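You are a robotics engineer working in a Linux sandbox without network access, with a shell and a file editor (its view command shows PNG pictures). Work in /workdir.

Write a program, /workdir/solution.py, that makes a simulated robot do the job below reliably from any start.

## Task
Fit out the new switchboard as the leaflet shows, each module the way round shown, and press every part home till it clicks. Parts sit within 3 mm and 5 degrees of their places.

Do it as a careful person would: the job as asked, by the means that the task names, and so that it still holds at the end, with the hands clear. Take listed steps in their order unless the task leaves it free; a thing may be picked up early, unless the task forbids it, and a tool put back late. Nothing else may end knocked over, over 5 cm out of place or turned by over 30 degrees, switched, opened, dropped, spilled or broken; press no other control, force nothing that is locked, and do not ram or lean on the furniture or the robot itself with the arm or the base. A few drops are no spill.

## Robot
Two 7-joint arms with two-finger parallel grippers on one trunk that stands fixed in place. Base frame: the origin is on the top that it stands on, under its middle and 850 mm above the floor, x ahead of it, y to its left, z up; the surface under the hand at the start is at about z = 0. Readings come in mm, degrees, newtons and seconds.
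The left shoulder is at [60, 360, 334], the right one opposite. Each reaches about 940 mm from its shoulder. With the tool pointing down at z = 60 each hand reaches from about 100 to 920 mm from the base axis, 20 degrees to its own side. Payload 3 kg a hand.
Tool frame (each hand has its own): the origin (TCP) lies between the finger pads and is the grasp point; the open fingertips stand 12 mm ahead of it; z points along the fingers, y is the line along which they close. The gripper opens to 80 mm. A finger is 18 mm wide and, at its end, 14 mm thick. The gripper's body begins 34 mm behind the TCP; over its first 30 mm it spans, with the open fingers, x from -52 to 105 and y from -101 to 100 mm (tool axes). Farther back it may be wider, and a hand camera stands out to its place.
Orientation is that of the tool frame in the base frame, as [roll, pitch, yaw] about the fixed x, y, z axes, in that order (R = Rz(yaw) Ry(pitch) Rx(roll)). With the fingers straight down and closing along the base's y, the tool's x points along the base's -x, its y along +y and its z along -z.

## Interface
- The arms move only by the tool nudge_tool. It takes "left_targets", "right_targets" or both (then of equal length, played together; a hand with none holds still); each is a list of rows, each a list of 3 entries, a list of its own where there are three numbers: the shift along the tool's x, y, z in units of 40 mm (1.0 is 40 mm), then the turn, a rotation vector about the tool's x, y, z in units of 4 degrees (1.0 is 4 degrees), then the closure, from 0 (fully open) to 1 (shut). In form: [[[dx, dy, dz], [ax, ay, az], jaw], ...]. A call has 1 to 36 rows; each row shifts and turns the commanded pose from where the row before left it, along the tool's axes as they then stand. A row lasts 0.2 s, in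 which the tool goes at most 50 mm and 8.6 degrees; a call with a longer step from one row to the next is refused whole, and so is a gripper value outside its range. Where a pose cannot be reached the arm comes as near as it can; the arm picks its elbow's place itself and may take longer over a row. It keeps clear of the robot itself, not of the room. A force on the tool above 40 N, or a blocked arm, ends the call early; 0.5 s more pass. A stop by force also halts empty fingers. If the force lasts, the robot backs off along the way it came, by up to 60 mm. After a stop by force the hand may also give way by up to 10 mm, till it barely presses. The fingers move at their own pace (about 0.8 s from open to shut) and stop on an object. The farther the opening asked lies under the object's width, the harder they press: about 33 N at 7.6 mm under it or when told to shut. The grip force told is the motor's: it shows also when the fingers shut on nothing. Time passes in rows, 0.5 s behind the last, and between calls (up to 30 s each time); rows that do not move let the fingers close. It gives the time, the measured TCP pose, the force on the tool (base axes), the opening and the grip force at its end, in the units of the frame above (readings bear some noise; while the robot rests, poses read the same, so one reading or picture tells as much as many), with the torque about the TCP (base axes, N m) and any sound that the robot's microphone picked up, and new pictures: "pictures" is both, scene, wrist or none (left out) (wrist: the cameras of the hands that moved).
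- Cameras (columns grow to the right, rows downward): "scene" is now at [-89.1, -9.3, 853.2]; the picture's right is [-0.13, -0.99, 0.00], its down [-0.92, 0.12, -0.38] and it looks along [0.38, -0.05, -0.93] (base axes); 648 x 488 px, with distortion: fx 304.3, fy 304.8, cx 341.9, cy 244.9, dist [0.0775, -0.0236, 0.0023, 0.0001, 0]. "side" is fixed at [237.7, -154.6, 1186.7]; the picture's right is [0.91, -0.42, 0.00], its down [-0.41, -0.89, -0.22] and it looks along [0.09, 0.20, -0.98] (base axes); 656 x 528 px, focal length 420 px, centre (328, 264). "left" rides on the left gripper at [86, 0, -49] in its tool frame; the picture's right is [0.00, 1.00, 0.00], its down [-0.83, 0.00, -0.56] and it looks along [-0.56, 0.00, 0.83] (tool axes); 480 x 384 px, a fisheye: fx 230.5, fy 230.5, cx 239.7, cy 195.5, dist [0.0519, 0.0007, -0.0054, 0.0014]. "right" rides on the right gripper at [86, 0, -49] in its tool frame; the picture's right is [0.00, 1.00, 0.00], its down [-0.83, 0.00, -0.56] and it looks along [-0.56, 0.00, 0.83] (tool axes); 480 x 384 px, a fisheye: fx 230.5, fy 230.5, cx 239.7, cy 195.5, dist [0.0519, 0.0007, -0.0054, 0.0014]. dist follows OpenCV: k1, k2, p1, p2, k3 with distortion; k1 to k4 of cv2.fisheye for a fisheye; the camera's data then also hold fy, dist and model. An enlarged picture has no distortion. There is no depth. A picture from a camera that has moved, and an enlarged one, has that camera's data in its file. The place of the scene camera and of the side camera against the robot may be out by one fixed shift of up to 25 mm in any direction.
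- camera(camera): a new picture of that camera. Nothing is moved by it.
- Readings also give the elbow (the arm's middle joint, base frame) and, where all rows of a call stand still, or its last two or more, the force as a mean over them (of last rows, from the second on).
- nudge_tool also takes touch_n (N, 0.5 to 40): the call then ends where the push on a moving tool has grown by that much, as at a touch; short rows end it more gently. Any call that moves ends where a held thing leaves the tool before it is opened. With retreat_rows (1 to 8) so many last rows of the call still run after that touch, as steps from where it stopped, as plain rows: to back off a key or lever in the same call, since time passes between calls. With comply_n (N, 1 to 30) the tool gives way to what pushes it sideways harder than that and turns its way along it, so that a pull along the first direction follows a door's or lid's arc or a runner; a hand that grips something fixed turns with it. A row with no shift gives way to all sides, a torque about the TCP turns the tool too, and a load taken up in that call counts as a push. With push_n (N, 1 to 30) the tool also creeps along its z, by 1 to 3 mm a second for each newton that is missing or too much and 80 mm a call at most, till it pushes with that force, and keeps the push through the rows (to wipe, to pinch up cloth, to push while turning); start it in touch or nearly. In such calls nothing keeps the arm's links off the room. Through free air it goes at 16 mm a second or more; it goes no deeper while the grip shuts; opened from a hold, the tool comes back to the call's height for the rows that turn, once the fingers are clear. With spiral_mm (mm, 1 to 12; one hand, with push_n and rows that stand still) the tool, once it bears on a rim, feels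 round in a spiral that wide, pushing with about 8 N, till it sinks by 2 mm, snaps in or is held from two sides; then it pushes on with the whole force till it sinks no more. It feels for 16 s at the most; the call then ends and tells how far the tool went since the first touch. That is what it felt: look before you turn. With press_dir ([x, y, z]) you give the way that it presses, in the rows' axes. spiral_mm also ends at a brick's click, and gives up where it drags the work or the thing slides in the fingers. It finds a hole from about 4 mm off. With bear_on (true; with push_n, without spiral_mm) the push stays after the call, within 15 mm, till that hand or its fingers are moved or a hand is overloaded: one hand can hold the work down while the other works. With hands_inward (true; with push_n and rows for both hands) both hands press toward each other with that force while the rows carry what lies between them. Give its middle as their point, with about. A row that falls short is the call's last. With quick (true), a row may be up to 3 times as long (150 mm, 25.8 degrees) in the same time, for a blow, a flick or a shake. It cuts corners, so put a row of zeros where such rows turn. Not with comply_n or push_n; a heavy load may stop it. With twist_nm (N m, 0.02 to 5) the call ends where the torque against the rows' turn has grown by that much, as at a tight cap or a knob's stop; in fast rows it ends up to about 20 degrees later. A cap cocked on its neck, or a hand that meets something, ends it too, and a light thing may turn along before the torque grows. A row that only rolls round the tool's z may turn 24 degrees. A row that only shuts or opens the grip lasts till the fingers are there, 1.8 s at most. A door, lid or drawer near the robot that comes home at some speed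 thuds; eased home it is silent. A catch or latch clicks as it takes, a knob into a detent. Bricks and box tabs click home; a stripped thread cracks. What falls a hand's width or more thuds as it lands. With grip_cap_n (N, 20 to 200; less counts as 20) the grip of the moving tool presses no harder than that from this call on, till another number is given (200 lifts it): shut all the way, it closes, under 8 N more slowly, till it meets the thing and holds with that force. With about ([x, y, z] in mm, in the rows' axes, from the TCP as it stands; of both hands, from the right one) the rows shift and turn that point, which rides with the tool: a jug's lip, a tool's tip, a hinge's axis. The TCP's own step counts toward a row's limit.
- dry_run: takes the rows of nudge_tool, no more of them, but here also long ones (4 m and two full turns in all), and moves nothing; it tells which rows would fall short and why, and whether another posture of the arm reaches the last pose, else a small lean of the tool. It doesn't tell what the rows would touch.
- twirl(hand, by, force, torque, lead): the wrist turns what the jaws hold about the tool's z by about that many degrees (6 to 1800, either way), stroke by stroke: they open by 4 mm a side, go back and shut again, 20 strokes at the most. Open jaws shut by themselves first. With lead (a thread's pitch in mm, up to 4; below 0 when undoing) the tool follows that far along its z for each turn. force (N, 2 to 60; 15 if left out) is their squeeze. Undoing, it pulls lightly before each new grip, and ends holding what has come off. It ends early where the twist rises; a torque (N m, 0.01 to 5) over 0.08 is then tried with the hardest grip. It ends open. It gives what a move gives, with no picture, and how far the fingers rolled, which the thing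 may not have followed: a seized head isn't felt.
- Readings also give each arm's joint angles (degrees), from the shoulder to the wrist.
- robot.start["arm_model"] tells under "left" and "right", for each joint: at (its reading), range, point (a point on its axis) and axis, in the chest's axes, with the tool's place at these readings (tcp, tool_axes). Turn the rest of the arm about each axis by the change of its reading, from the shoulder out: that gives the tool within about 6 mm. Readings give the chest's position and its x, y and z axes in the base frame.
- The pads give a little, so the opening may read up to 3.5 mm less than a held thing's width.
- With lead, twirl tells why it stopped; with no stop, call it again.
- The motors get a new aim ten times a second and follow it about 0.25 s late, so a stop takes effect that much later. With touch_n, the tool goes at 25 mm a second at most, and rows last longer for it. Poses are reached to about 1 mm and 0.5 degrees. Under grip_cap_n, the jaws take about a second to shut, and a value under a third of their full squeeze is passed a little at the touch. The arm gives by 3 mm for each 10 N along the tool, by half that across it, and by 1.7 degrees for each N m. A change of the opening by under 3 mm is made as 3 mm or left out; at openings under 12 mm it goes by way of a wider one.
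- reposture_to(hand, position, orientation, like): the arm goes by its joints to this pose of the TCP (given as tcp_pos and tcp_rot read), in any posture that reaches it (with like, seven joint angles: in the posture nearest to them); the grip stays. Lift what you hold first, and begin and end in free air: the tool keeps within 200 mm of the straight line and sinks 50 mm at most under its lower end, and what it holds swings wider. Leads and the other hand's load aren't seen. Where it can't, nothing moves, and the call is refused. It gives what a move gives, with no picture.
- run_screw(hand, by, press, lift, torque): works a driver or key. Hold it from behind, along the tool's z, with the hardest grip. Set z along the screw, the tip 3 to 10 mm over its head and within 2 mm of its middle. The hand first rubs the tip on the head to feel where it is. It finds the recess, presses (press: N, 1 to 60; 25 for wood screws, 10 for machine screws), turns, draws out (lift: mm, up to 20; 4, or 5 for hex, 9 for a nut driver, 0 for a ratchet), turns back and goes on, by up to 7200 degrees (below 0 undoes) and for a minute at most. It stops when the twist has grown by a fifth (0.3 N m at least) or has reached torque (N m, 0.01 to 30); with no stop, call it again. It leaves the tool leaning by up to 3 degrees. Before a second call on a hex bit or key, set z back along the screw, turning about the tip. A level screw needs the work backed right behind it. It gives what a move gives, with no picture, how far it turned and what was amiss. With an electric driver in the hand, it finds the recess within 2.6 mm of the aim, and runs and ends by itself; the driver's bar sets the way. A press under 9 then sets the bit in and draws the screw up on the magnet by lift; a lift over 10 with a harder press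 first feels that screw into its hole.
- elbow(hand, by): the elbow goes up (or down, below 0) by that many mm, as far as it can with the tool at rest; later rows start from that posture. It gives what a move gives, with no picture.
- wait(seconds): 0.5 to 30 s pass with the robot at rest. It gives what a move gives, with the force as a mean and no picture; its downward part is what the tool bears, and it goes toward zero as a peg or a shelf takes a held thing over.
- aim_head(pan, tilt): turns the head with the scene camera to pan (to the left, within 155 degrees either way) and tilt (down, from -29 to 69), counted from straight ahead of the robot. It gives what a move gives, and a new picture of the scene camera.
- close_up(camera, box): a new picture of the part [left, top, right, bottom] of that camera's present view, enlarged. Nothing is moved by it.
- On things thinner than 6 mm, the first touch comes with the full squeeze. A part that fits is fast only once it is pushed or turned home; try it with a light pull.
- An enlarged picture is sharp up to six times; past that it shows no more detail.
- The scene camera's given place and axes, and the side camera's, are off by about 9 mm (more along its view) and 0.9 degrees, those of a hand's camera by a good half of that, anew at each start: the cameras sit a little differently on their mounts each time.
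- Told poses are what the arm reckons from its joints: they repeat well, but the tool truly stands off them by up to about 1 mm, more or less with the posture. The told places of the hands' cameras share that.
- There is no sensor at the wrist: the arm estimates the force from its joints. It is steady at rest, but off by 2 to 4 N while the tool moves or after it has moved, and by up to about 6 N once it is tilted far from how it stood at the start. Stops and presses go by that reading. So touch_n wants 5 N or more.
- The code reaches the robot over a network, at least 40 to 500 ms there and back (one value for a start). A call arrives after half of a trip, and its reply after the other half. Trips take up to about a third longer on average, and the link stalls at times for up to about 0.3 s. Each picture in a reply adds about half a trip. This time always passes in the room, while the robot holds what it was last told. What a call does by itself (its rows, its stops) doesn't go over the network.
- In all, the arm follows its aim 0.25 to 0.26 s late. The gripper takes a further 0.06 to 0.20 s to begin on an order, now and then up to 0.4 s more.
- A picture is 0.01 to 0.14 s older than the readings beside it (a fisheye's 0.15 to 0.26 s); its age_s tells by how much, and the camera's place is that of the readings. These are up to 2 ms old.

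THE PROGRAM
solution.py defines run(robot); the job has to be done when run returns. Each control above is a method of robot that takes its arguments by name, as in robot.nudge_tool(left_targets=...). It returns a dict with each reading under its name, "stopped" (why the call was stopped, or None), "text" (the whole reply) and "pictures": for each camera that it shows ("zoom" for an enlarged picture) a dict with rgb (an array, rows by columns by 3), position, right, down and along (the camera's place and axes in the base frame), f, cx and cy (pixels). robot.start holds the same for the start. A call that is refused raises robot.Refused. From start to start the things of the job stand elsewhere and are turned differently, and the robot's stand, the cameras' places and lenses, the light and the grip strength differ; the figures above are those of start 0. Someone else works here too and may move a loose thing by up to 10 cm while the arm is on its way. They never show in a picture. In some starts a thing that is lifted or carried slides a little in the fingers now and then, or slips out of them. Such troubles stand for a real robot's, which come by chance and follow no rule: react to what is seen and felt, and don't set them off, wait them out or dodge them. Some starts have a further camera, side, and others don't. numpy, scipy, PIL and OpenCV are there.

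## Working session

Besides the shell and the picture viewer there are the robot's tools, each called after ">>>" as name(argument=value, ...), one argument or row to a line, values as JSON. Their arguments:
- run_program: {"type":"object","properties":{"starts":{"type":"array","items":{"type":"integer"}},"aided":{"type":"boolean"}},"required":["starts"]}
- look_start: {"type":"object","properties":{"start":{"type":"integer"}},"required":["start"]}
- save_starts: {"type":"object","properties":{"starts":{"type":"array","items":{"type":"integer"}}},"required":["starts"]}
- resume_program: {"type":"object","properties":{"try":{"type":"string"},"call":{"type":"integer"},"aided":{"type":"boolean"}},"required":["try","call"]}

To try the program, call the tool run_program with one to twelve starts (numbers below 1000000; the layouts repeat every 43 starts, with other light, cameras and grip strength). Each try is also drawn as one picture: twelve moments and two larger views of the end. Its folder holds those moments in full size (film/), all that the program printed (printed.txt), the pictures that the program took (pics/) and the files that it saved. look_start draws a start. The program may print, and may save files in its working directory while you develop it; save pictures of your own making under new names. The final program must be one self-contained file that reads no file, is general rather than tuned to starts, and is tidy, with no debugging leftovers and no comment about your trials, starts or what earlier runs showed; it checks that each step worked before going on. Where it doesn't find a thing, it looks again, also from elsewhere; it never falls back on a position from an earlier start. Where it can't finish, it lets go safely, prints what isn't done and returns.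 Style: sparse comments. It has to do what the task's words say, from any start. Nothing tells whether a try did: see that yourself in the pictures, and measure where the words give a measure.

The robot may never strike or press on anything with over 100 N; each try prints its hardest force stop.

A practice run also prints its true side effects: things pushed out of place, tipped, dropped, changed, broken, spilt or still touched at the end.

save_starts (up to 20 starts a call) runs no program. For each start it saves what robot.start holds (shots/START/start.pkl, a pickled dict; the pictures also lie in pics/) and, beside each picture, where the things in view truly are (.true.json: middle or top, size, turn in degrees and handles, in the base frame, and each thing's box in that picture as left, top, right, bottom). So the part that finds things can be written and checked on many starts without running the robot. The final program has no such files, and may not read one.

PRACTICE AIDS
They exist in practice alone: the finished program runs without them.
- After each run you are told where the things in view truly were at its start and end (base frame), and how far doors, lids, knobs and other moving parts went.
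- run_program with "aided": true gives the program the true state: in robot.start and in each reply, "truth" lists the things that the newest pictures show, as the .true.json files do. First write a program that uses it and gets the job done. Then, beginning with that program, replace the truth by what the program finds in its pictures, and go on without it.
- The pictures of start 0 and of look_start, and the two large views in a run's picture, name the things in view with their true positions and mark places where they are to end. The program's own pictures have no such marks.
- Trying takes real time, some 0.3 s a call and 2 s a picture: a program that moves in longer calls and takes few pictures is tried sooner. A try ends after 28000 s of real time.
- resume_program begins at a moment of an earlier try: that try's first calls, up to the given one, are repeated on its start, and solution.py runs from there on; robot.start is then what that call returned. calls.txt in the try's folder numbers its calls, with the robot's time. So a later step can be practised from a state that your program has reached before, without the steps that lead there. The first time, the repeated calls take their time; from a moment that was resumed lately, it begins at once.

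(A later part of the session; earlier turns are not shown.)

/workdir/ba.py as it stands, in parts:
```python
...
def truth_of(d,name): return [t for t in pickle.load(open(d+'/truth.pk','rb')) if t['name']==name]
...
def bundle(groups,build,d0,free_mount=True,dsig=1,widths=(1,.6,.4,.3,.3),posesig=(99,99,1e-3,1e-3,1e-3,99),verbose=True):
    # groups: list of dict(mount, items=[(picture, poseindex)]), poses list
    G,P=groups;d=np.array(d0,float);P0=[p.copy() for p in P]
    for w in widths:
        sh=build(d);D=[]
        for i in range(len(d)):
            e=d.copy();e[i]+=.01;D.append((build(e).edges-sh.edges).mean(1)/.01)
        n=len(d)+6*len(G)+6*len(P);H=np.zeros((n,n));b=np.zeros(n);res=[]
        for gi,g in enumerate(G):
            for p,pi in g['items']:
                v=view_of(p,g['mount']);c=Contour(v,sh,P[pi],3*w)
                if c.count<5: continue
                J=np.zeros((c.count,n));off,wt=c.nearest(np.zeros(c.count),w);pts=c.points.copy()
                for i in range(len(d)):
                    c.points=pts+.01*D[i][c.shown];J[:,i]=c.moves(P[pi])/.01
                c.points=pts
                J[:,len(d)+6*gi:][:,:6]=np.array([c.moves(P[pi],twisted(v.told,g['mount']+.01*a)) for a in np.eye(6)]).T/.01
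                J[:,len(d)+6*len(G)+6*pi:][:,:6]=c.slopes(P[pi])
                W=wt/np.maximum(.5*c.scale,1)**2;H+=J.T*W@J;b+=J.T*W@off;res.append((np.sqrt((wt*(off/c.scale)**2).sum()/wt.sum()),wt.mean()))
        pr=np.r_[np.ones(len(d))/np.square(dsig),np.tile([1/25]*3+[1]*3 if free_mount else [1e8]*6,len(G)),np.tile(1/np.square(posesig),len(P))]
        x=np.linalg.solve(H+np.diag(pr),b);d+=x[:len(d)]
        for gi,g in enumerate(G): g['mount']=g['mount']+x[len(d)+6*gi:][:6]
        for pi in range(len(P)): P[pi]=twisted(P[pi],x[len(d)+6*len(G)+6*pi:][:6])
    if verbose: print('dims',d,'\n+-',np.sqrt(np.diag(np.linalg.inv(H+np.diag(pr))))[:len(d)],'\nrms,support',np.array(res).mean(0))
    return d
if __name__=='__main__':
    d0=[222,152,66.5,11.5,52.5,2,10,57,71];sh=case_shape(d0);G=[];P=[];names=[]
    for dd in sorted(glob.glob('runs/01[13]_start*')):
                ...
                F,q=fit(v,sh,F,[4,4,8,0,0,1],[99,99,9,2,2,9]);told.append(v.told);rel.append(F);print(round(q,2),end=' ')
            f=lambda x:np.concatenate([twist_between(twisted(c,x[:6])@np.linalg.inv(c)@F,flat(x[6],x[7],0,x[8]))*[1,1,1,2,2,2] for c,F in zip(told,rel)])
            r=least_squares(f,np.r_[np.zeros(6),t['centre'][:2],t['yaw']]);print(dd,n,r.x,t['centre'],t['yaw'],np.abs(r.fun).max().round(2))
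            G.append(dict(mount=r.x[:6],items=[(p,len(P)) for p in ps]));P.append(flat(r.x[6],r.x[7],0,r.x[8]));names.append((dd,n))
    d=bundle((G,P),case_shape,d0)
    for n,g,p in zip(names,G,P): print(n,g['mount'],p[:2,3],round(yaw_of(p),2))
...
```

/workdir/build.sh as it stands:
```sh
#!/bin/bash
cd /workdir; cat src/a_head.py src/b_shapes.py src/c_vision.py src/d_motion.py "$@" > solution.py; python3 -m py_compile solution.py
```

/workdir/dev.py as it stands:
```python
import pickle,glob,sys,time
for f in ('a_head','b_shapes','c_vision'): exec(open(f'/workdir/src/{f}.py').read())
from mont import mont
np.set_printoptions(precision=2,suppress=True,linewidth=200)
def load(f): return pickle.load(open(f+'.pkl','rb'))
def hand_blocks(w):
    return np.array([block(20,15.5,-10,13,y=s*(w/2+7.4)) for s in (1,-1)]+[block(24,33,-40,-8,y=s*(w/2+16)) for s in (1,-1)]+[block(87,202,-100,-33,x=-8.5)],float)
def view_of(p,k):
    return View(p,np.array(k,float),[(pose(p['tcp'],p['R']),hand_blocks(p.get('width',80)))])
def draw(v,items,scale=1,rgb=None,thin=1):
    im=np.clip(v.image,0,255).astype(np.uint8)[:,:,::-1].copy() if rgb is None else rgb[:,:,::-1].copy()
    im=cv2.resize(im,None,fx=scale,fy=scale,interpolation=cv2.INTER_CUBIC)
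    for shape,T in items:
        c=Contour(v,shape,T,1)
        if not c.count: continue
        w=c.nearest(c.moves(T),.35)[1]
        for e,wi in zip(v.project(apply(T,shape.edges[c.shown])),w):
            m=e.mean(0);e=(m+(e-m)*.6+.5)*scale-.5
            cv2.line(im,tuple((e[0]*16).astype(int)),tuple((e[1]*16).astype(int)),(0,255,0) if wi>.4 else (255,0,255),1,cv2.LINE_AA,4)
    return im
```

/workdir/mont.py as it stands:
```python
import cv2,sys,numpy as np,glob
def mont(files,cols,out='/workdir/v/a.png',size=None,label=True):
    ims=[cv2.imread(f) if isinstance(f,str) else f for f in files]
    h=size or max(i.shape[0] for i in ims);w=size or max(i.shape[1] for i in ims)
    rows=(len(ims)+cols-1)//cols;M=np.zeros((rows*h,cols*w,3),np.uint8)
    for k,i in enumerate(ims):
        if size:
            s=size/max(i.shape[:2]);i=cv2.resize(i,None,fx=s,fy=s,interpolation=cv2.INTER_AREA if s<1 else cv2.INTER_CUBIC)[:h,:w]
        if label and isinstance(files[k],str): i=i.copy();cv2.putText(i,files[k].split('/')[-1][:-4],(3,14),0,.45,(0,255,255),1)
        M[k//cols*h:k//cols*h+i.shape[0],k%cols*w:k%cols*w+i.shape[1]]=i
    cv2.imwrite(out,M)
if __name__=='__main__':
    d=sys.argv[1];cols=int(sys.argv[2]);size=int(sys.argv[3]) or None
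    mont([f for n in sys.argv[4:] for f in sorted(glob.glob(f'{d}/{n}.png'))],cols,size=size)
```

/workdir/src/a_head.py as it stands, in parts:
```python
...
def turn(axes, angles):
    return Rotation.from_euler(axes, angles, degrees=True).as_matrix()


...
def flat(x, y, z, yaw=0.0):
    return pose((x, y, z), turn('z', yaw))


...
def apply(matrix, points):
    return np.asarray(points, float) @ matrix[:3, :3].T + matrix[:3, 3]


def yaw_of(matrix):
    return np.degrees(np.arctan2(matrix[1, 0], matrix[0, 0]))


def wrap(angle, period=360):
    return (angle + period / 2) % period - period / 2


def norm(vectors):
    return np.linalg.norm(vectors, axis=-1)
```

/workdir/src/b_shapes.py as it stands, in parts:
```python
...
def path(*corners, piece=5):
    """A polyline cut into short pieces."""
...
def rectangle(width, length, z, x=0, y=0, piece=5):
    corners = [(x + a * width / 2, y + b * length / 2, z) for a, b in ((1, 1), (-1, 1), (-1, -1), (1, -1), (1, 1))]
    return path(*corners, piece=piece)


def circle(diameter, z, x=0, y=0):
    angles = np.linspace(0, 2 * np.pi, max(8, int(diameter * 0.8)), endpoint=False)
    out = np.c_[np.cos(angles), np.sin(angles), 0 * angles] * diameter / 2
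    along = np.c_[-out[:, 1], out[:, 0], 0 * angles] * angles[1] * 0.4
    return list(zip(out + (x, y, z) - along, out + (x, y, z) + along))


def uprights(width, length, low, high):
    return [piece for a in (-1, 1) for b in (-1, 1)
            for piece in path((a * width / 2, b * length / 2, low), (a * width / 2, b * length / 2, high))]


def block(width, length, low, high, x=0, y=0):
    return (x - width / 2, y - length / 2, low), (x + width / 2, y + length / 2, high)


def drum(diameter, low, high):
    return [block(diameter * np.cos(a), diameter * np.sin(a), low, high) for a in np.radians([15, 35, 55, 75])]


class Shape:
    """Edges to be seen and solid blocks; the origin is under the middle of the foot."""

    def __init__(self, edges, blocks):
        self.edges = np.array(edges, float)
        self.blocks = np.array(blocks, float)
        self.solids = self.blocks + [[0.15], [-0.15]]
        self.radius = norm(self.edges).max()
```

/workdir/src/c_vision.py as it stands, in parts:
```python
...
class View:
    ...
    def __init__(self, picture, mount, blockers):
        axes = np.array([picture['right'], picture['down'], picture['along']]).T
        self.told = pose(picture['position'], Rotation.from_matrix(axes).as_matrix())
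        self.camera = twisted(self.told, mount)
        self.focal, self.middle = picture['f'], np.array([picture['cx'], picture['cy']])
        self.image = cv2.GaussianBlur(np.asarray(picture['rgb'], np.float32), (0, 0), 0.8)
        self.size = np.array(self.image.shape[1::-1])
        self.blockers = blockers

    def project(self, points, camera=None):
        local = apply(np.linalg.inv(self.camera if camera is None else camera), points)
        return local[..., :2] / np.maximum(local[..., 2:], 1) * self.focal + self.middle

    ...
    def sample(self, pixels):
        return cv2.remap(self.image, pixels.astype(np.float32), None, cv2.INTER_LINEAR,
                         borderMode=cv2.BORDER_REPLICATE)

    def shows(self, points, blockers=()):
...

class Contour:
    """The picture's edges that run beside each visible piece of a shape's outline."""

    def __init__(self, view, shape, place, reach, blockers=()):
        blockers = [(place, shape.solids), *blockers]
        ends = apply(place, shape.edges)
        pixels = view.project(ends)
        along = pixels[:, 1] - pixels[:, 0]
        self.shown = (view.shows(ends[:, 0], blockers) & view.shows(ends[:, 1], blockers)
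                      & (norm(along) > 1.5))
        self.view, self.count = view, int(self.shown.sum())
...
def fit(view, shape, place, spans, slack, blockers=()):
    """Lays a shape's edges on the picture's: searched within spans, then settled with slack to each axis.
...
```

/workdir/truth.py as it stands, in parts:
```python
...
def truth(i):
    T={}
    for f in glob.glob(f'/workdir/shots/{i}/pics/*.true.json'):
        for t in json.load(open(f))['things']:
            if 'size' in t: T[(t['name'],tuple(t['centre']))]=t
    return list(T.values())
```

View /workdir/v/a.png

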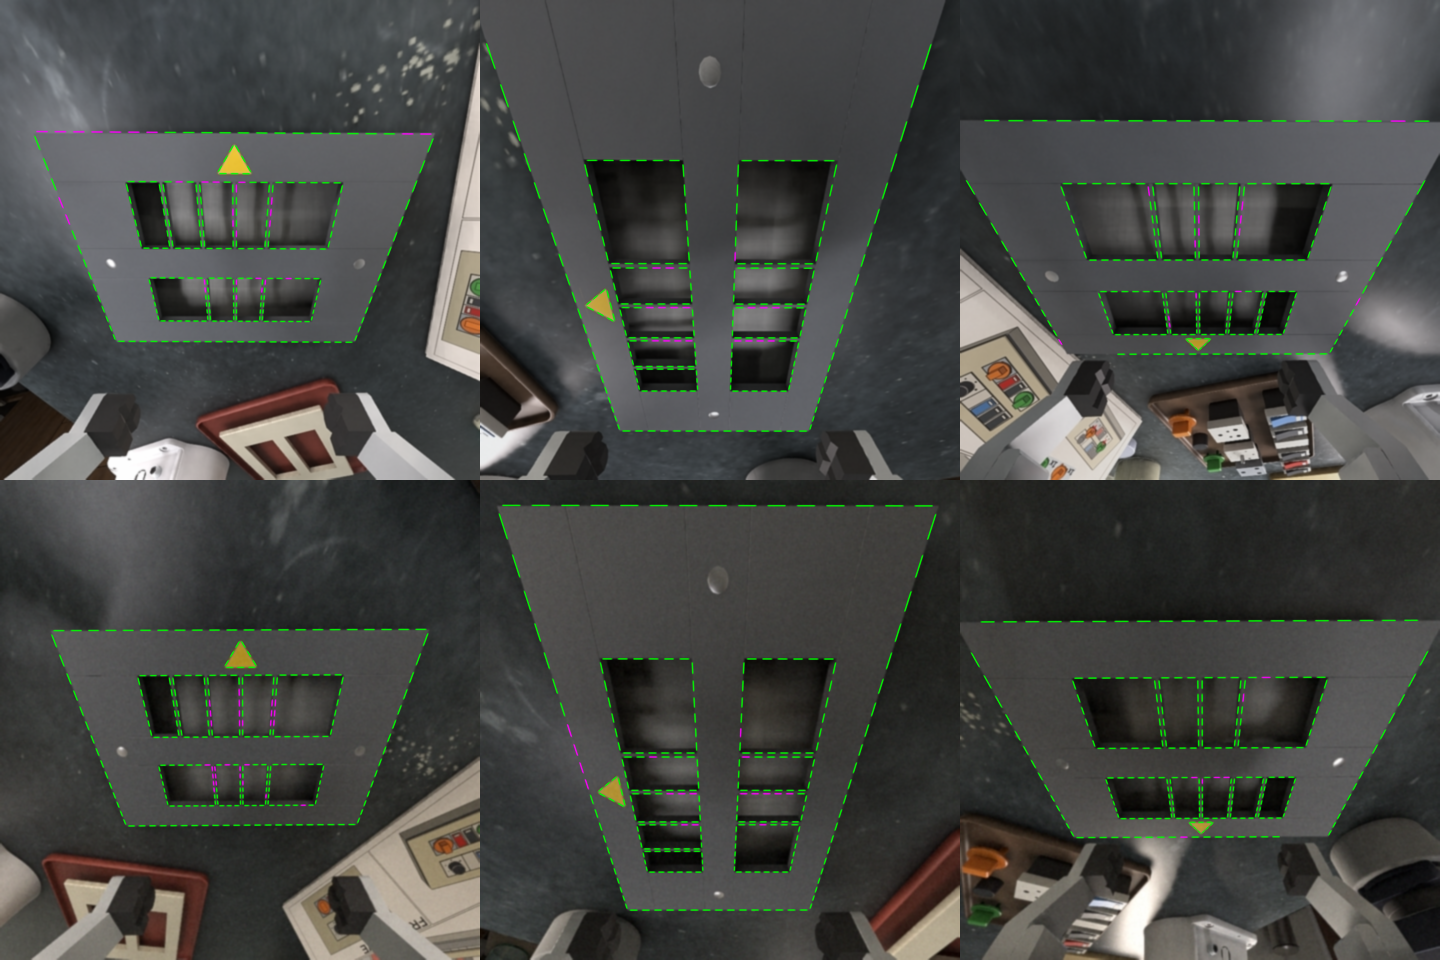

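```bash
cd /workdir && sed -i 's/f=lambda x:np.concatenate(\[twist_between(twisted(c,x\[:6\])@np.linalg.inv(c)@F,flat(x\[6\],x\[7\],0,x\[8\]))\*\[1,1,1,2,2,2\] for c,F in zip(told,rel)\])/f=lambda x:np.concatenate([twist_between(twisted(c,x[:6])@np.linalg.inv(c)@F,flat(x[6],x[7],0,x[8]))*[1,1,1,2,2,2] for c,F in zip(told,rel)]+[x[:6]*[.1,.1,.1,1,1,1]])/; s/d=bundle((G,P),case_shape,d0)/d=bundle((G,P),case_shape,d0,dsig=.001)/; s/d0=\[222,152,66.5,11.5,52.5,2,10,57,71\]/d0=[222,152,66.45,11.5,52.5,2.2,10.4,56.8,71.2]/; s/;print(dd,n,r.x.*$//; s/;print(round(q,2),end=. .)//' ba.py && python3 - <<'EOF'
s=open('/workdir/ba.py').read()
s=s.replace("        x=np.linalg.solve(H+np.diag(pr),b)","        for gi,g in enumerate(G): b[len(d)+6*gi:][:6]-=free_mount*np.array([1/25]*3+[4]*3)*g['mount']\n        x=np.linalg.solve(H+np.diag(pr),b)").replace("[1/25]*3+[1]*3","[1/25]*3+[4]*3")
open('/workdir/ba.py','w').write(s)
EOF
python3 ba.py | tail -11; cat > ba2.py <<'EOF'
from ba import *
M=pickle.load(open('mounts.pk','rb'))
pc=5.13
def housing(w,l,top,bot,bw,bl,ch):
    e=rectangle(w,l,top,piece=pc)+rectangle(w,l,bot,piece=pc)+uprights(w,l,bot,top)+rectangle(bw,bl,ch,piece=pc)+uprights(bw,bl,ch,22.5)
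    return e,[block(w,l,bot,top),block(bw,bl,ch,bot)]
def blank(d): return Shape(*housing(*d))
def rocker(d):
    e,b=housing(*d[:7]);pw,pl,hi,lo,lw,ll,ly=d[7:]
    slope=lambda P:[[(x,y,z+(hi+lo)/2+(hi-lo)*y/pl) for x,y,z in p] for p in P]
    e+=slope(rectangle(pw,pl,0,piece=pc)+rectangle(lw,ll,.2,y=ly,piece=4.3))+rectangle(pw,pl,d[2],piece=pc)
    return Shape(e,b+[block(pw,pl,d[2],lo),block(pw,6,d[2],hi-.3,y=pl/2-3)])
def white(d):
    e,b=housing(*d[:7]);a,y0,c,x1,y1,f,x2,y2=d[7:];z=d[2]
    return Shape(e+circle(a,z,0,y0)+sum((circle(c,z,s*x1,y1)+circle(f,z,s*x2,y2) for s in(1,-1)),[]),b)
def grey(d):
    e,b=housing(*d[:7]);a,y0,c,x1,y1=d[7:];z=d[2]
    return Shape(e+circle(a,z,0,y0)+sum((circle(c,z,s*x1,y1) for s in(1,-1)),[]),b)
def fan(d):
    e,b=housing(*d[:7]);r,d0,d4,sd,sz=d[7:];z=d[2]
    for i in range(5): a=np.radians(90-60*i);e+=circle(d0+(d4-d0)*i/4,z,r*np.cos(a),r*np.sin(a))
    return Shape(e+circle(sd,sz),b+drum(6,z,sz-.2))
def knob(d): return Shape(circle(d[0]*24.3/24.3,d[1])+circle(d[2],0),drum(d[0],0,d[1]))
def cap(d):
    D,z0,z1,w,l,t=d
    return Shape(circle(D,z1)+circle(D,z0)+rectangle(w,l,t,piece=pc)+rectangle(w,l,z1,piece=pc)+uprights(w,l,z1,t),drum(D,z0,z1)+[block(w,l,z1,t)])
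def cover(d):
    W,L,X,y0,y1,top,bot=d;e=[]
    for z in (top,bot): e+=rectangle(W,L,z,piece=10.3)+sum((rectangle(2*X,y1-y0,z,0,s*(y0+y1)/2,piece=10.3) for s in(1,-1)),[])
    return Shape(e,[block(W,2*y0,bot,top)]+[block(W,L/2-y1,bot,top,y=s*(L/2+y1)/2) for s in(1,-1)]+[block(W/2-X,L,bot,top,x=s*(W/2+X)/2) for s in(1,-1)])
H1=[21.7,44,33,24,20,40,1.5];H2=[44,44,33,24,42.5,40,1.5]
K={'rocker':(rocker,H1+[17,34,37,35.5,11,5,-12],('rocker','bell')),'blank':(blank,H1,('blank',)),'white':(white,H2+[6,11.1,6,9.55,-11.1,4.4,8.4,-1.3],('white',)),'grey':(grey,H2+[8.5,14.3,8.5,12.7,-11.2],('grey',)),'fan':(fan,H2+[17.2,1.6,4.3,4.5,42.5],('regul',)),'knob':(knob,[24.3,16,24.3],('knob',)),'cap':(cap,[38,11,13.5,14,24,26.5],('cap',)),'cover':(cover,[222,152,67.7,9.5,54.5,8,0],())}
if __name__=='__main__':
  ims=[]
  for k in sys.argv[1:] or K:
    build,d0,names=K[k];sh=build(d0);G=[];P=[];err=[];Ts=[]
    for dd in sorted(glob.glob('runs/01[13]_start*')):
        if k=='cover': L=[(f[:-4],truth_of(dd,'cover plate')[0],'kr',16) for f in sorted(glob.glob(dd+'/c?.pkl'))]
        else: L=[(f'{dd}/p{i:02d}',t,'kl',4) for i,t in enumerate(pickle.load(open(dd+'/parts.pk','rb'))) if any(n in t['name'] for n in names)]
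        for f,t,m,z in L:
            if not glob.glob(f+'.pkl') or ('27' in dd and k=='white'): continue
            p=load(f);T=flat(*t['centre'][:2],z,t['yaw']);F,q=fit(view_of(p,M[dd,m]),sh,T,[2,2,0,0,0,1],[9,9,.001,.001,.001,9 if k!='knob' else .001])
            G.append(dict(mount=M[dd,m],items=[(p,len(P))]));P.append(F);Ts.append(T)
    print('==',k,len(P));d=bundle((G,P),build,d0,False,posesig=(99,99,.1,1e-3,1e-3,99 if k!='knob' else .001),widths=(.6,.5,.4,.3,.3,.3))
    E=np.array([np.r_[p[:3,3]-t[:3,3],wrap(yaw_of(p)-yaw_of(t))] for p,t in zip(P,Ts)]);print('err mean',E.mean(0),'sd',E.std(0))
    ims+=[draw(view_of(G[i]['items'][0][0],G[i]['mount']),[(build(d),P[i])]) for i in (-1,)]
  mont(ims,4,size=420)
EOF
python3 ba2.py
```

```text
rms,support [0.19 0.83]
('runs/011_start1', 'kl') [ 2.82  0.02  2.95 -0.27  0.15  0.04] [270.45   1.72] -17.99
('runs/011_start13', 'kl') [ 1.87 -1.69  4.56 -0.56  0.27  0.17] [265.3  -25.08] -135.87
('runs/011_start22', 'kl') [-0.12  6.87 -2.31 -0.5  -0.06 -0.05] [270.97  21.02] -46.38
('runs/011_start27', 'kl') [ 1.89 -0.72 -4.19  0.09 -0.11 -0.2 ] [ 288.45 -141.12] 53.79
('runs/013_start27', 'kl') [ 2.39 -1.09 -3.79 -0.11 -0.25 -0.01] [ 288.93 -141.33] 53.45
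('runs/013_start27', 'kr') [-1.69 -8.25 -0.42  0.49 -0.21 -0.24] [ 288.47 -141.36] 53.46
('runs/013_start4', 'kl') [ 0.25 -3.6  -3.61 -0.1   0.17  0.15] [251.51  -4.2 ] 33.19
('runs/013_start4', 'kr') [-1.7   0.27 -6.08  0.03 -0.52 -0.45] [251.84  -3.59] 33.01
('runs/013_start9', 'kl') [ 2.83  2.56  4.11 -0.09 -0.44 -0.34] [291.03 -48.73] 110.93
('runs/013_start9', 'kr') [ 0.04  1.99  0.76  0.09 -0.19 -0.11] [290.82 -48.79] 110.23
== rocker 32
dims [ 21.76  44.21  33.44  24.9   19.17  39.89   2.75  16.75  35.02  37.37  34.86  11.01   5.47 -12.59] 
+- [0.11 0.22 0.38 0.42 0.14 0.74 0.71 0.09 0.21 0.37 0.37 0.1  0.13 0.11] 
rms,support [0.09 0.91]
err mean [ 0.28 -0.06  0.   -0.06] sd [0.61 0.53 0.07 0.28]
== blank 6
dims [21.77 44.02 32.98 23.96 19.31 39.79  1.44] 
+- [0.16 0.32 0.48 0.55 0.2  0.85 0.81] 
rms,support [0.06 0.92]
err mean [-0.62 -0.13 -0.   -0.16] sd [0.78 0.35 0.03 0.32]
== white 5
dims [ 44.66  44.7   32.9   23.76  42.    40.02   2.47   5.96  11.6    5.95   9.53 -10.5    4.24   8.49  -0.72] 
+- [0.25 0.26 0.44 0.5  0.27 0.35 0.61 0.18 0.16 0.14 0.1  0.13 0.13 0.1  0.12] 
rms,support [0.04 0.97]
err mean [-0.57  0.14  0.   -0.19] sd [0.75 0.55 0.04 0.28]
== grey 6
dims [ 44.2   44.14  33.01  23.98  41.77  39.91   3.01   8.34  14.46   8.33  12.71 -11.08] 
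+- [0.24 0.25 0.44 0.5  0.27 0.36 0.62 0.17 0.15 0.13 0.11 0.13] 
rms,support [0.09 0.93]
err mean [-0.05 -0.08  0.   -0.09] sd [0.59 0.48 0.16 0.32]
== fan 7
dims [44.15 44.15 33.26 24.05 41.9  39.88  2.8  17.3   1.49  4.2   3.94 42.6 ] 
+- [0.22 0.23 0.4  0.46 0.25 0.29 0.56 0.1  0.12 0.13 0.18 0.37] 
rms,support [0.1  0.92]
err mean [-0.37  0.02  0.    0.08] sd [0.49 0.44 0.12 0.29]
== knob 7
dims [24.57 15.92 25.47] 
+- [0.12 0.28 0.3 ] 
rms,support [0.12 0.79]
err mean [-0.07  0.59  0.   -0.  ] sd [0.35 0.54 0.02 0.  ]
== cap 14
dims [37.64 10.43 13.35 13.78 23.83 26.59] 
+- [0.22 0.59 0.57 0.11 0.18 0.5 ] 
rms,support [0.14 0.77]
err mean [-1.07  0.63 -0.   -0.03] sd [0.28 0.57 0.03 0.46]
== cover 8
dims [221.2  150.86  68.04   9.05  55.12   7.84  -0.09] 
+- [0.52 0.37 0.16 0.06 0.14 0.26 0.29] 
rms,support [0.22 0.87]
err mean [ 0.1   0.91 -0.   -0.16] sd [0.29 0.21 0.21 0.3 ]
```

View /workdir/v/a.png

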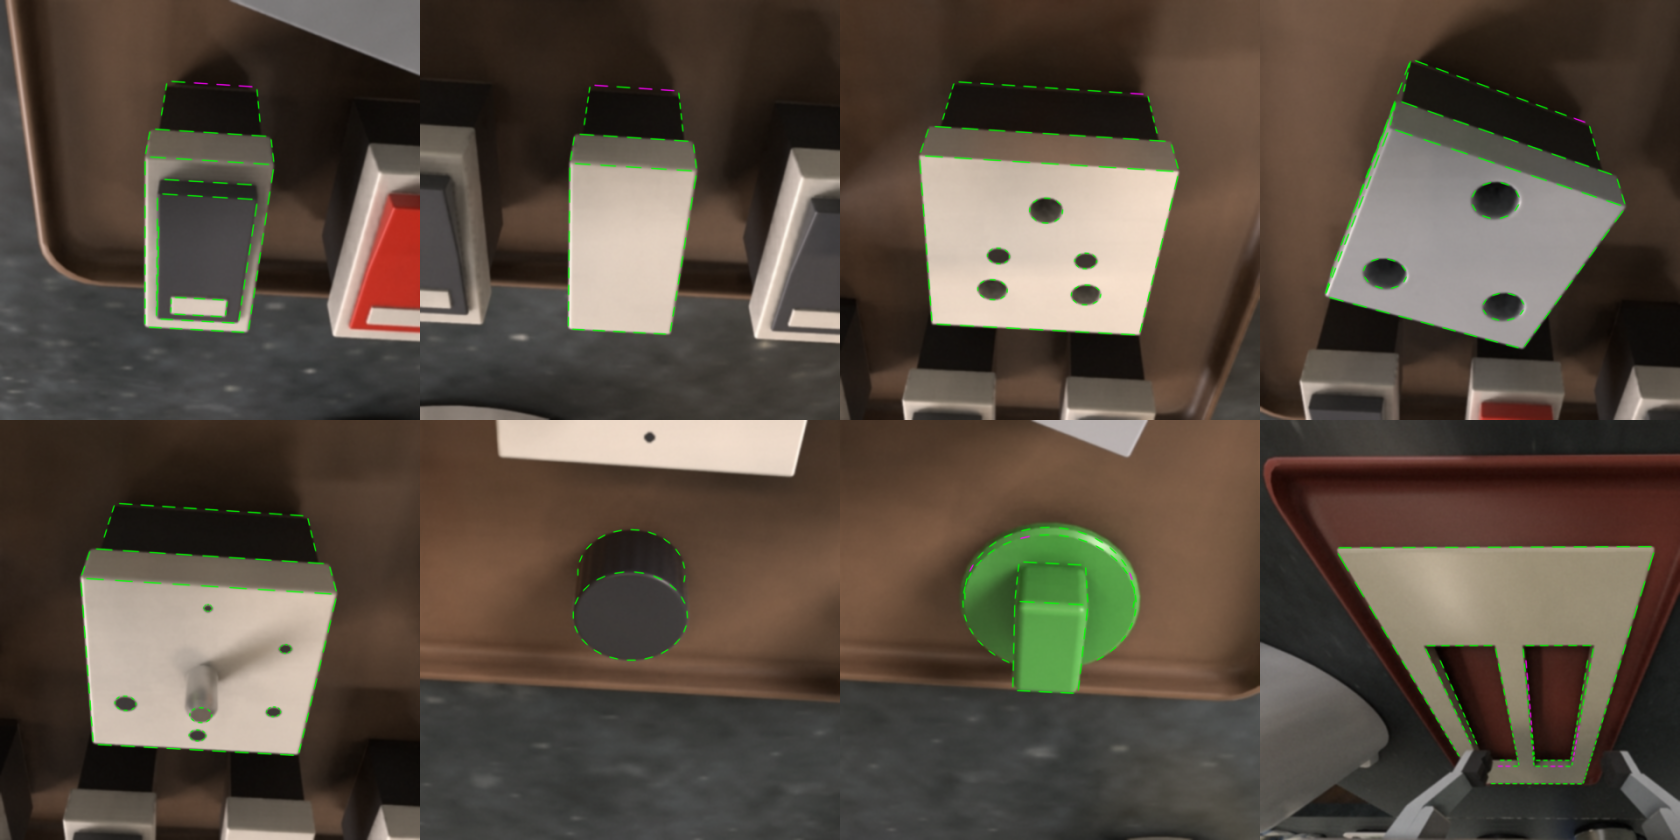

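```bash
cd /workdir && cat > ba3.py <<'EOF'
from ba2 import *
import ba2
K['rocker'][1][:7]=K['blank'][1][:7]=[21.7,44,33,24,19.3,39.8,2.5]
for k in ('white','grey','fan'): K[k][1][:7]=[44.2,44,33,24,41.8,39.8,2.5]
K['cover'][1][:]=[222,152,68,9,55,8,0]
for k in ('rocker','white','grey','fan','knob','cap'):
    build,d0,names=K[k];sh=build(d0);G=[];P=[];Ts=[];E2=[]
    for dd in sorted(glob.glob('runs/01[13]_start*')):
        for i,t in enumerate(pickle.load(open(dd+'/parts.pk','rb'))):
            f=f'{dd}/p{i:02d}'
            if not any(n in t['name'] for n in names) or not glob.glob(f+'.pkl') or ('27' in dd and k=='white'): continue
            p=load(f);T=flat(*t['centre'][:2],4,t['yaw']);sl=[9,9,.001,.001,.001,9 if k!='knob' else .001]
            F,q=fit(view_of(p,M[dd,'kl']),sh,T,[2,2,0,0,0,1],sl)
            G.append(dict(mount=M[dd,'kl'],items=[(p,len(P))]));P.append(F);Ts.append(T)
            F2,q=fit(view_of(load(dd+'/s%d'%(420 if T[1,3]>320 else 220)),M[dd,'kl']),sh,T,[3,3,0,0,0,1],sl);E2.append(np.r_[F2[:2,3]-T[:2,3],q])
    ds=np.ones(len(d0))
    if len(d0)>7: ds[:6]=.01
    print('==',k);d=bundle((G,P),build,d0,False,dsig=ds,posesig=(99,99,.3,1e-3,1e-3,99 if k!='knob' else .001),widths=(.6,.5,.4,.3,.3,.3),verbose=False);print(d)
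    E=np.array([np.r_[p[:3,3]-t[:3,3],wrap(yaw_of(p)-yaw_of(t))] for p,t in zip(P,Ts)]);print('err mean',E.mean(0),'survey',np.mean(E2,0),np.std(E2,0))
EOF
python3 ba3.py
```

```text
== rocker
[ 21.74  44.01  33.    24.01  19.3   39.8    2.93  16.84  35.34  36.91  34.19  11.05   5.53 -12.71]
err mean [ 0.04 -0.05  0.35 -0.07] survey [ 0.01 -0.07  0.64] [0.79 0.91 0.06]
== white
[ 44.2   44.01  33.01  24.    41.8   39.8    3.19   5.9   11.44   5.88   9.43 -10.42   4.2    8.39  -0.74]
err mean [ 0.4   0.13  0.85 -0.19] survey [-0.18 -0.19  0.71] [0.6  0.81 0.14]
== grey
[ 44.2   44.    33.    24.    41.8   39.8    3.04   8.33  14.44   8.32  12.7  -11.08]
err mean [ 0.06 -0.09  0.1  -0.07] survey [0.04 0.01 0.69] [0.52 0.16 0.13]
== fan
[44.2  44.   33.01 23.99 41.8  39.8   2.6  17.29  1.48  4.19  3.93 42.39]
err mean [-0.3  -0.01  0.29  0.07] survey [-0.3  -0.29  0.63] [0.71 0.71 0.12]
== knob
[24.56 15.99 25.36]
err mean [-0.14  0.59  0.   -0.  ] survey [-0.1  -0.16  0.65] [0.62 0.92 0.06]
== cap
[37.62 10.51 13.43 13.76 23.81 26.66]
err mean [-1.13  0.64 -0.   -0.03] survey [0.72 0.48 0.6 ] [0.6  0.8  0.04]
```

```bash
cd /workdir && python3 - <<'EOF'
s=open('src/b_shapes.py').read()
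s=s[:s.index('class Shape:')]+'''class Shape:
    """Edges to be seen, solid blocks and spots of known colour; the origin is under the middle of the foot."""

    def __init__(self, edges, blocks, spots, lookalikes=(0,)):
        self.edges = np.array(edges, float)
        self.blocks = np.array(blocks, float)
        self.solids = self.blocks + [[0.15], [-0.15]]
        self.spots = np.array([place for place, _ in spots], float)
        self.colours = np.array([colour for _, colour in spots], float)
        self.lookalikes = lookalikes
        self.radius = norm(self.edges).max()
        self.top = self.blocks[:, 1, 2].max()


WHITE, GREY, BLACK, HOLE = (220, 216, 205), (170, 175, 185), (66, 66, 72), (55, 53, 52)
BLUE, RED, GREEN, ORANGE = (85, 135, 200), (215, 52, 42), (85, 170, 75), (230, 135, 50)
SLATE, YELLOW, CREAM = (85, 87, 92), (200, 165, 50), (195, 187, 158)
FACE, QUARTERS = 33, (0, 90, 180, 270)


def module(width, colour, edges=(), blocks=(), spots=(), lookalikes=QUARTERS):
    body = width - 2.4, 39.8
    edges = [*rectangle(width, 44, FACE), *rectangle(width, 44, 24), *uprights(width, 44, 24, FACE),
             *rectangle(*body, 3), *uprights(*body, 3, 23), *edges]
    rim = [((x * (width / 2 - 4), y * 19.7, FACE), colour) for x in (-1, 1) for y in (-1, 1)]
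    return Shape(edges, [block(width, 44, 24, FACE), block(*body, 1.5, 24), *blocks], [*rim, *spots], lookalikes)


def rocker(colour):
    def sloped(points):
        return np.add(points, np.array(points)[..., 1:2] * [0, 0, 0.077] + [0, 0, 35.55])

    edges = [*sloped(rectangle(16.8, 35.3, 0) + rectangle(11, 5.5, 0.2, y=-12.7)), *rectangle(16.8, 35.3, FACE)]
    spots = [*((sloped((x, y, 0.2)), colour) for x in (-3, 3) for y in (0, 12.7)),
             *((sloped((x, -12.7, 0.2)), WHITE) for x in (-2, 2))]
    return module(21.7, WHITE, edges, [block(16.8, 35.3, FACE, 34.2), block(16.8, 5, FACE, 36.5, y=15.1)], spots, (0, 180))


def holed(colour, holes, edges=(), blocks=()):
    """A wide module with round marks; what the marks' quarter turns would cover is plain."""
    centres = np.array([(x, y, FACE) for _, x, y in holes])
    plain = [point for angle in QUARTERS[1:] for point in centres @ turn('z', angle) if norm(centres - point).min() > 6.5]
    spots = [*((point, HOLE) for point, (size, _, _) in zip(centres, holes) if size > 2.5),
             *((point, colour) for point in plain)]
    rims = [piece for size, x, y in holes for piece in circle(size, FACE, x, y)]
    return module(44.2, colour, [*rims, *edges], blocks, spots)


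def cap(colour):
    edges = [*circle(37.6, 13), *circle(37.6, 10.2), *rectangle(13.8, 23.8, 26.2), *rectangle(13.8, 23.8, 13),
             *uprights(13.8, 23.8, 13, 26)]
    spots = [*(((0, y, 26.2), colour) for y in (-7, 0, 7)), *(((x, 0, 13), colour) for x in (-14, 14))]
    return Shape(edges, [*drum(37.6, 10.2, 13), block(13.8, 23.8, 13, 26.2)], spots)


def case():
    edges = rectangle(222, 152, 36, piece=10) + path((-10.4, 56.8, 36), (10.4, 56.8, 36), (0, 71.2, 36), (-10.4, 56.8, 36))
    for y, walls in ((32, (-67.5, -45, -22.5, 0, 22.5, 67.5)), (-32, (-67.5, -22.5, 0, 22.5, 67.5))):
        for left, right in zip(walls, walls[1:]):
            edges += rectangle(right - left - 2.2, 41, 36, (left + right) / 2, y, piece=7)
    spots = [*(((x, 61, 36), YELLOW) for x in (-2, 0, 2)),
             *(((x, y, 36), SLATE) for x, y in ((0, -61), (-30, 61), (30, 61), (0, 0)))]
    return Shape(edges, [block(222, 152, 0, 36)], spots, (0, 180))


def cover():
    edges = [piece for z in (0, 8) for piece in rectangle(221.6, 151.5, z, piece=10)
             + rectangle(136, 46, z, y=32, piece=8) + rectangle(136, 46, z, y=-32, piece=8)]
    blocks = [block(221.6, 18, 0, 8), *(block(221.6, 20.75, 0, 8, y=side * 65.4) for side in (1, -1)),
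              *(block(42.8, 151.5, 0, 8, x=side * 89.4) for side in (1, -1))]
    return Shape(edges, blocks, [((x, y, 8), CREAM) for x in (-85, -40, 40, 85) for y in (-65, 0, 65)])


SHAPES = {
    'case': case(),
    'cover plate': cover(),
    'black rocker': rocker(BLACK),
    'blue bell push': rocker(BLUE),
    'red lamp rocker': rocker(RED),
    'blank module': module(21.7, WHITE, spots=[((0, y, FACE), WHITE) for y in (-12, -6, 0, 6, 12)], lookalikes=(0,)),
    'fan regulator': holed(WHITE, [(1.5 + 0.68 * i, *turn('z', -60 * i)[:2, 1] * 17.3) for i in range(5)],
                           circle(4, 42.4), drum(6, FACE, 42.3)),
    'white outlet': holed(WHITE, [(5.9, 0, 11.3), (5.9, -9.5, -10.7), (5.9, 9.5, -10.7), (4.2, -8.4, -0.9), (4.2, 8.4, -0.9)]),
    'grey outlet': holed(GREY, [(8.3, 0, 14.4), (8.3, -12.7, -11.1), (8.3, 12.7, -11.1)]),
    'knob': Shape(circle(24.6, 16) + circle(25.3, 0), drum(24.6, 0, 16),
                  [((x, y, 16), BLACK) for x in (-5, 5) for y in (-5, 5)]),
    'green cap': cap(GREEN),
    'orange cap': cap(ORANGE),
}

'''
open('src/b_shapes.py','w').write(s)
s=open('dev.py').read()
s+='''
NAME={'switchboard case':'case','white outlet module':'white outlet','grey outlet module':'grey outlet','black fan knob':'knob','green safety cap':'green cap','orange safety cap':'orange cap'}
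def things(dd): return [(NAME.get(t['name'],t['name']),flat(*t['centre'][:2],t['foot_top_z'][0],t['yaw'])) for t in pickle.load(open(dd+'/truth.pk','rb')) if NAME.get(t['name'],t['name']) in SHAPES]
'''
open('dev.py','w').write(s)
EOF
cat > t5.py <<'EOF'
from dev import *
M=pickle.load(open('mounts.pk','rb'));C={}
for dd in sorted(glob.glob('runs/01[13]_start*')):
    for f in glob.glob(dd+'/[spr]*[0-9].pkl'):
        p=load(f[:-4]);v=view_of(p,M[dd,'k'+p['side'][0]])
        for k,T in things(dd):
            sh=SHAPES[k]
            if not v.shows(apply(T,sh.spots)).all() or norm(T[:2,3]-v.camera[:2,3])>1.2*v.camera[2,3]: continue
            F,q=fit(v,sh,T,[2,2,0,0,0,1],[9,9,.001,.001,.001,2])
            if q<.45: continue
            c=v.sample(v.project(apply(F,sh.spots))[None])[0]
            for e in np.unique(sh.colours,axis=0): C.setdefault((k,tuple(e)),[]).append(np.median(c[(sh.colours==e).all(1)],0))
for (k,e),c in sorted(C.items()):
    c=np.array(c);l=np.log(c+15);b=l.mean(1)
    print(k,np.array(e).astype(int),len(c),np.median(c,0).round(),'bright',np.percentile(c.mean(1),[0,10,90,100]).round(),'chroma sd',(l-b[:,None]).std(0))
EOF
python3 t5.py
```

```text
black rocker [66 66 72] 68 [79. 81. 86.] bright [ 39.  65. 134. 204.] chroma sd [0.04 0.01 0.04]
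black rocker [220 216 205] 68 [178. 180. 182.] bright [133. 156. 212. 235.] chroma sd [0.03 0.01 0.04]
blank module [220 216 205] 22 [221. 215. 222.] bright [191. 199. 240. 251.] chroma sd [0.04 0.01 0.04]
blue bell push [ 85 135 200] 26 [ 99. 139. 191.] bright [112. 116. 173. 182.] chroma sd [0.05 0.01 0.05]
blue bell push [220 216 205] 26 [181. 186. 193.] bright [159. 166. 208. 218.] chroma sd [0.04 0.01 0.04]
case [85 87 92] 21 [95. 93. 97.] bright [ 78.  82. 121. 127.] chroma sd [0.04 0.01 0.04]
case [200 165  50] 21 [209. 178.  67.] bright [131. 132. 182. 191.] chroma sd [0.07 0.05 0.12]
cover plate [195 187 158] 9 [160. 144. 129.] bright [129. 133. 157. 176.] chroma sd [0.03 0.01 0.04]
fan regulator [55 53 52] 23 [164. 161. 151.] bright [ 44.  65. 183. 198.] chroma sd [0.04 0.01 0.04]
fan regulator [220 216 205] 23 [222. 217. 217.] bright [144. 183. 244. 254.] chroma sd [0.04 0.01 0.04]
green cap [ 85 170  75] 21 [ 90. 166.  84.] bright [ 72.  88. 134. 152.] chroma sd [0.04 0.03 0.04]
grey outlet [55 53 52] 22 [34. 37. 43.] bright [21. 23. 44. 56.] chroma sd [0.06 0.01 0.06]
grey outlet [170 175 185] 22 [183. 188. 204.] bright [111. 157. 223. 235.] chroma sd [0.04 0.01 0.04]
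knob [66 66 72] 23 [64. 64. 67.] bright [38. 49. 78. 91.] chroma sd [0.04 0.01 0.04]
orange cap [230 135  50] 26 [222. 133.  61.] bright [104. 116. 160. 176.] chroma sd [0.07 0.03 0.09]
red lamp rocker [215  52  42] 21 [194.  59.  46.] bright [ 66.  89. 133. 143.] chroma sd [0.14 0.03 0.11]
red lamp rocker [220 216 205] 21 [190. 174. 172.] bright [149. 157. 204. 214.] chroma sd [0.04 0.01 0.04]
white outlet [55 53 52] 25 [91. 85. 79.] bright [ 44.  52. 110. 121.] chroma sd [0.05 0.01 0.05]
white outlet [220 216 205] 25 [229. 228. 232.] bright [178. 205. 249. 254.] chroma sd [0.03 0.01 0.04]
```

```bash
cd /workdir && python3 - <<'EOF'
s=open('src/c_vision.py').read()
s=s.replace('''        self.blockers = blockers

''','''        self.blockers, self.maps = blockers, {}

''',1)
s=s.replace('''

class Contour:''','''
    def edge_maps(self, z, corner, size, cell):
        """Seen from straight above at a level: how clearly an edge runs in each of eight directions."""
        key = z, *corner, *size, cell
        if key not in self.maps:
            fine = int(np.ceil(cell / 0.9))
            x, y = np.meshgrid(*(corner[i] + np.arange(size[i] * fine) * cell / fine for i in (0, 1)))
            pixels = self.project(np.dstack([x, y, np.full_like(x, z)]))
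            above = cv2.GaussianBlur(self.sample(pixels), (0, 0), 0.8)
            inside = ((pixels > 2) & (pixels < self.size - 3)).all(-1)
            dx, dy = (cv2.Sobel(above, cv2.CV_32F, *order) / 4 for order in ((1, 0), (0, 1)))
            floor = 4 + 0.06 * above.mean(-1)
            maps = []
            for angle in np.arange(8) * np.pi / 8:
                across, along = (norm(dx * np.float32(np.cos(a)) + dy * np.float32(np.sin(a)))
                                 for a in (angle + np.pi / 2, angle))
                clear = np.maximum(across - 2 * along, 0)
                clear = np.where(inside, clear / (clear + floor), np.float32(0.2))
                maps.append(cv2.dilate(clear, np.ones((fine + 1 | 1,) * 2))[::fine, ::fine].copy())
            self.maps[key] = maps
        return self.maps[key]


class Contour:''',1)
s+='''
def colour_misfit(view, shape, place):
    spots = apply(place, shape.spots)
    shown = view.shows(spots, [(place, shape.solids)])
    if shown.sum() < len(spots) / 2:
        return 9.0
    seen, wanted = np.log(view.sample(view.project(spots[shown])[None])[0] + 15), np.log(shape.colours[shown] + 15)
    lighter = (seen - wanted).mean(1)
    tint = norm(seen - wanted - lighter[:, None]) / (0.15 + 0.35 * norm(wanted - wanted.mean(1, keepdims=True)))
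    shade = (lighter - np.clip(np.median(lighter), -0.35, 0.25)) / 0.45
    return np.minimum(tint ** 2 + shade ** 2, 9).mean()


def likely_places(view, shape, base, window, count):
    """The best matches of a shape's upper edges, at any yaw, in a window (x, y, half width) of the counter."""
    edges = apply(base, shape.edges)
    middles, ways = edges.mean(1), edges[:, 1] - edges[:, 0]
    low, high = np.sort(apply(base, shape.blocks), axis=1).transpose(1, 0, 2)
    covered = ((middles[:, None] > low - 0.3) & (middles[:, None] < high + [0.3, 0.3, -1.5]))[..., :2].all(-1)
    upper = (np.abs(ways[:, 2]) < 0.3 * norm(ways)) & ~(covered & (middles[:, 2:] < high[:, 2] - 1.5)).any(1)
    middles, ways = middles[upper], ways[upper]
    cell, rim = (1.5, 27) if shape.radius < 70 else (3, 47)
    size = int(2 * window[2] / cell)
    corner = np.subtract(window[:2], window[2] + rim * cell)
    maps = [view.edge_maps(2 * round(z / 2), corner, (size + 2 * rim,) * 2, cell) for z in middles[:, 2]]
    yaws = np.linspace(0, 360, 48 if shape.radius < 70 else 144, endpoint=False)
    scores = np.zeros((len(yaws), size, size), np.float32)
    for score, yaw in zip(scores, yaws):
        shifts = np.rint(middles @ turn('z', yaw).T / cell).astype(int) + rim
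        directions = np.rint((np.degrees(np.arctan2(ways[:, 1], ways[:, 0])) + yaw) / 22.5).astype(int) % 8
        for level, (x, y, _), direction in zip(maps, shifts, directions):
            score += level[direction][y:y + size, x:x + size]
    best, places = scores.max(0) / len(middles), []
    while len(places) < count and best.max() > 0.3:
        y, x = np.unravel_index(best.argmax(), best.shape)
        places.append(flat(*corner + (np.array([x, y]) + rim) * cell, 0, yaws[scores[:, y, x].argmax()]) @ base)
        cv2.circle(best, (int(x), int(y)), 8, 0, -1)
    return places


def judge(view, kind, place, span=2.5, lookalikes=True):
    """Fits a standing part near a place, in each of its lookalike turns; gives the best pose and its score."""
    shape, results = SHAPES[kind], []
    swing = 0 if kind == 'knob' else min(2 * span, np.degrees(span / shape.radius * 1.5))
    for angle in shape.lookalikes if lookalikes else (0,):
        fitted, support = fit(view, shape, place @ flat(0, 0, 0, angle), [span, span, 0, 0, 0, swing], [9, 9, 0, 0, 0, swing])
        results.append((fitted, support - 0.15 * colour_misfit(view, shape, fitted)))
    return max(results, key=lambda result: result[1])

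'''
open('src/c_vision.py','w').write(s)
EOF
cat > t6.py <<'EOF'
from dev import *
M=pickle.load(open('mounts.pk','rb'));R={};t0=time.time();n=0
for dd in sorted(glob.glob('runs/01[13]_start*'))[int(sys.argv[1])::2]:
    TT=things(dd)
    for f in sorted(glob.glob(dd+'/[sr]*[0-9].pkl')):
        p=load(f[:-4]);n+=1
        for k,sh in SHAPES.items():
            big=sh.radius>70
            v=view_of(p,np.zeros(6) if big else M[dd,'k'+p['side'][0]]) if big or k=='black rocker' else v
            z={'case':0,'cover plate':16}.get(k,4);win=(300,p['tcp'][1],130)
            found=[judge(v,k,T,4 if big else 2.5) for T in likely_places(v,sh,flat(0,0,z),win,2 if big else 7)]
            for k2,T in TT:
                if k2==k and abs(T[1,3]-win[1])<105:
                    m=[(s,wrap(yaw_of(F)-yaw_of(T),180 if 'cap' in k or k in('blank module','cover plate') else 360)) for F,s in found if norm(F[:2,3]-T[:2,3])<(12 if big else 3)]
                    if not m or abs(m[0][1])>4 and k!='knob': print('MISS',f,k,m)
                    else: R.setdefault(k,[[],[]])[0].append(m[0][0])
            for F,s in found:
                near=[k2 for k2,T in TT if norm(F[:2,3]-T[:2,3])<(12 if big else 3)]
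                if k not in near: R.setdefault(k,[[],[]])[1].append((round(float(s),2),near))
for k,(a,b) in R.items(): print(k,'true',np.percentile(a,[0,25,50,100]) if a else None,'false',sorted(b)[::-1][:3])
print((time.time()-t0)/n)
EOF
export OMP_NUM_THREADS=1; (python3 t6.py 0 > v/o0 & python3 t6.py 1 > v/o1; wait); cat v/o0 v/o1
```

```text
MISS runs/011_start22/s20.pkl case []
MISS runs/013_start27/s220.pkl green cap [(np.float64(0.5283397025351713), np.float64(-4.264302751933258))]
MISS runs/013_start9/s220.pkl blue bell push [(np.float64(0.5568589783616665), np.float64(5.677541855896493))]
MISS runs/013_start9/s420.pkl black rocker []
case true [0.55 0.57 0.58 0.8 ] false [(0.42, []), (0.3, []), (0.22, [])]
cover plate true [-0.57 -0.24  0.09  0.76] false [(0.41, []), (0.36, []), (0.34, ['case'])]
black rocker true [0.46 0.56 0.58 0.78] false [(0.34, []), (0.34, []), (0.33, [])]
blue bell push true [0.52 0.52 0.52 0.6 ] false [(0.67, ['black rocker']), (0.57, ['black rocker']), (0.55, ['black rocker'])]
red lamp rocker true [0.51 0.57 0.59 0.65] false [(0.52, ['black rocker']), (0.42, ['black rocker']), (0.42, ['black rocker'])]
blank module true [0.66 0.69 0.74 0.85] false [(0.74, ['black rocker']), (0.67, []), (0.64, ['black rocker'])]
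fan regulator true [0.33 0.37 0.45 0.69] false [(0.83, ['grey outlet']), (0.75, ['white outlet']), (0.54, [])]
white outlet true [0.41 0.42 0.44 0.89] false [(0.75, ['grey outlet']), (0.46, []), (0.46, [])]
grey outlet true [0.46 0.53 0.56 0.85] false [(0.66, ['white outlet']), (0.49, []), (0.47, ['fan regulator'])]
knob true [0.57 0.64 0.69 0.74] false [(0.62, []), (0.62, []), (0.61, [])]
green cap true [0.46 0.47 0.48 0.55] false [(0.24, []), (0.12, []), (0.1, [])]
orange cap true [0.45 0.46 0.48 0.5 ] false [(0.17, []), (0.15, []), (0.12, [])]
2.5488356947898865
MISS runs/011_start13/s220.pkl orange cap [(np.float64(0.4304746038542792), np.float64(-12.775910561409773))]
MISS runs/011_start27/s220.pkl blue bell push []
MISS runs/011_start27/s220.pkl orange cap [(np.float64(0.47488848323406996), np.float64(5.225980669351998))]
case true [0.56 0.6  0.63 0.7 ] false [(0.3, []), (0.26, []), (0.19, [])]
cover plate true [0.55 0.55 0.55 0.55] false [(0.3, []), (0.19, ['case']), (0.18, ['case'])]
black rocker true [0.51 0.53 0.57 0.65] false [(0.33, []), (0.31, []), (0.27, [])]
blue bell push true [0.53 0.57 0.61 0.64] false [(0.55, ['black rocker']), (0.54, ['black rocker']), (0.53, ['black rocker'])]
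red lamp rocker true [0.57 0.6  0.62 0.62] false [(0.4, ['black rocker']), (0.4, ['black rocker']), (0.4, ['black rocker'])]
blank module true [0.71 0.72 0.72 0.84] false [(0.7, []), (0.63, ['black rocker']), (0.61, ['black rocker'])]
fan regulator true [0.43 0.49 0.54 0.72] false [(0.65, ['grey outlet']), (0.61, ['grey outlet']), (0.57, ['white outlet'])]
white outlet true [0.46 0.57 0.69 0.7 ] false [(0.55, ['grey outlet']), (0.53, ['grey outlet']), (0.48, [])]
grey outlet true [0.55 0.61 0.67 0.73] false [(0.52, ['white outlet']), (0.49, ['fan regulator']), (0.47, ['white outlet'])]
knob true [0.57 0.68 0.72 0.75] false [(0.63, []), (0.58, []), (0.56, [])]
green cap true [0.5  0.51 0.53 0.56] false [(0.2, []), (0.07, []), (0.06, [])]
orange cap true [0.49 0.49 0.49 0.49] false [(0.28, []), (0.23, []), (0.06, [])]
2.5995848178863525
```

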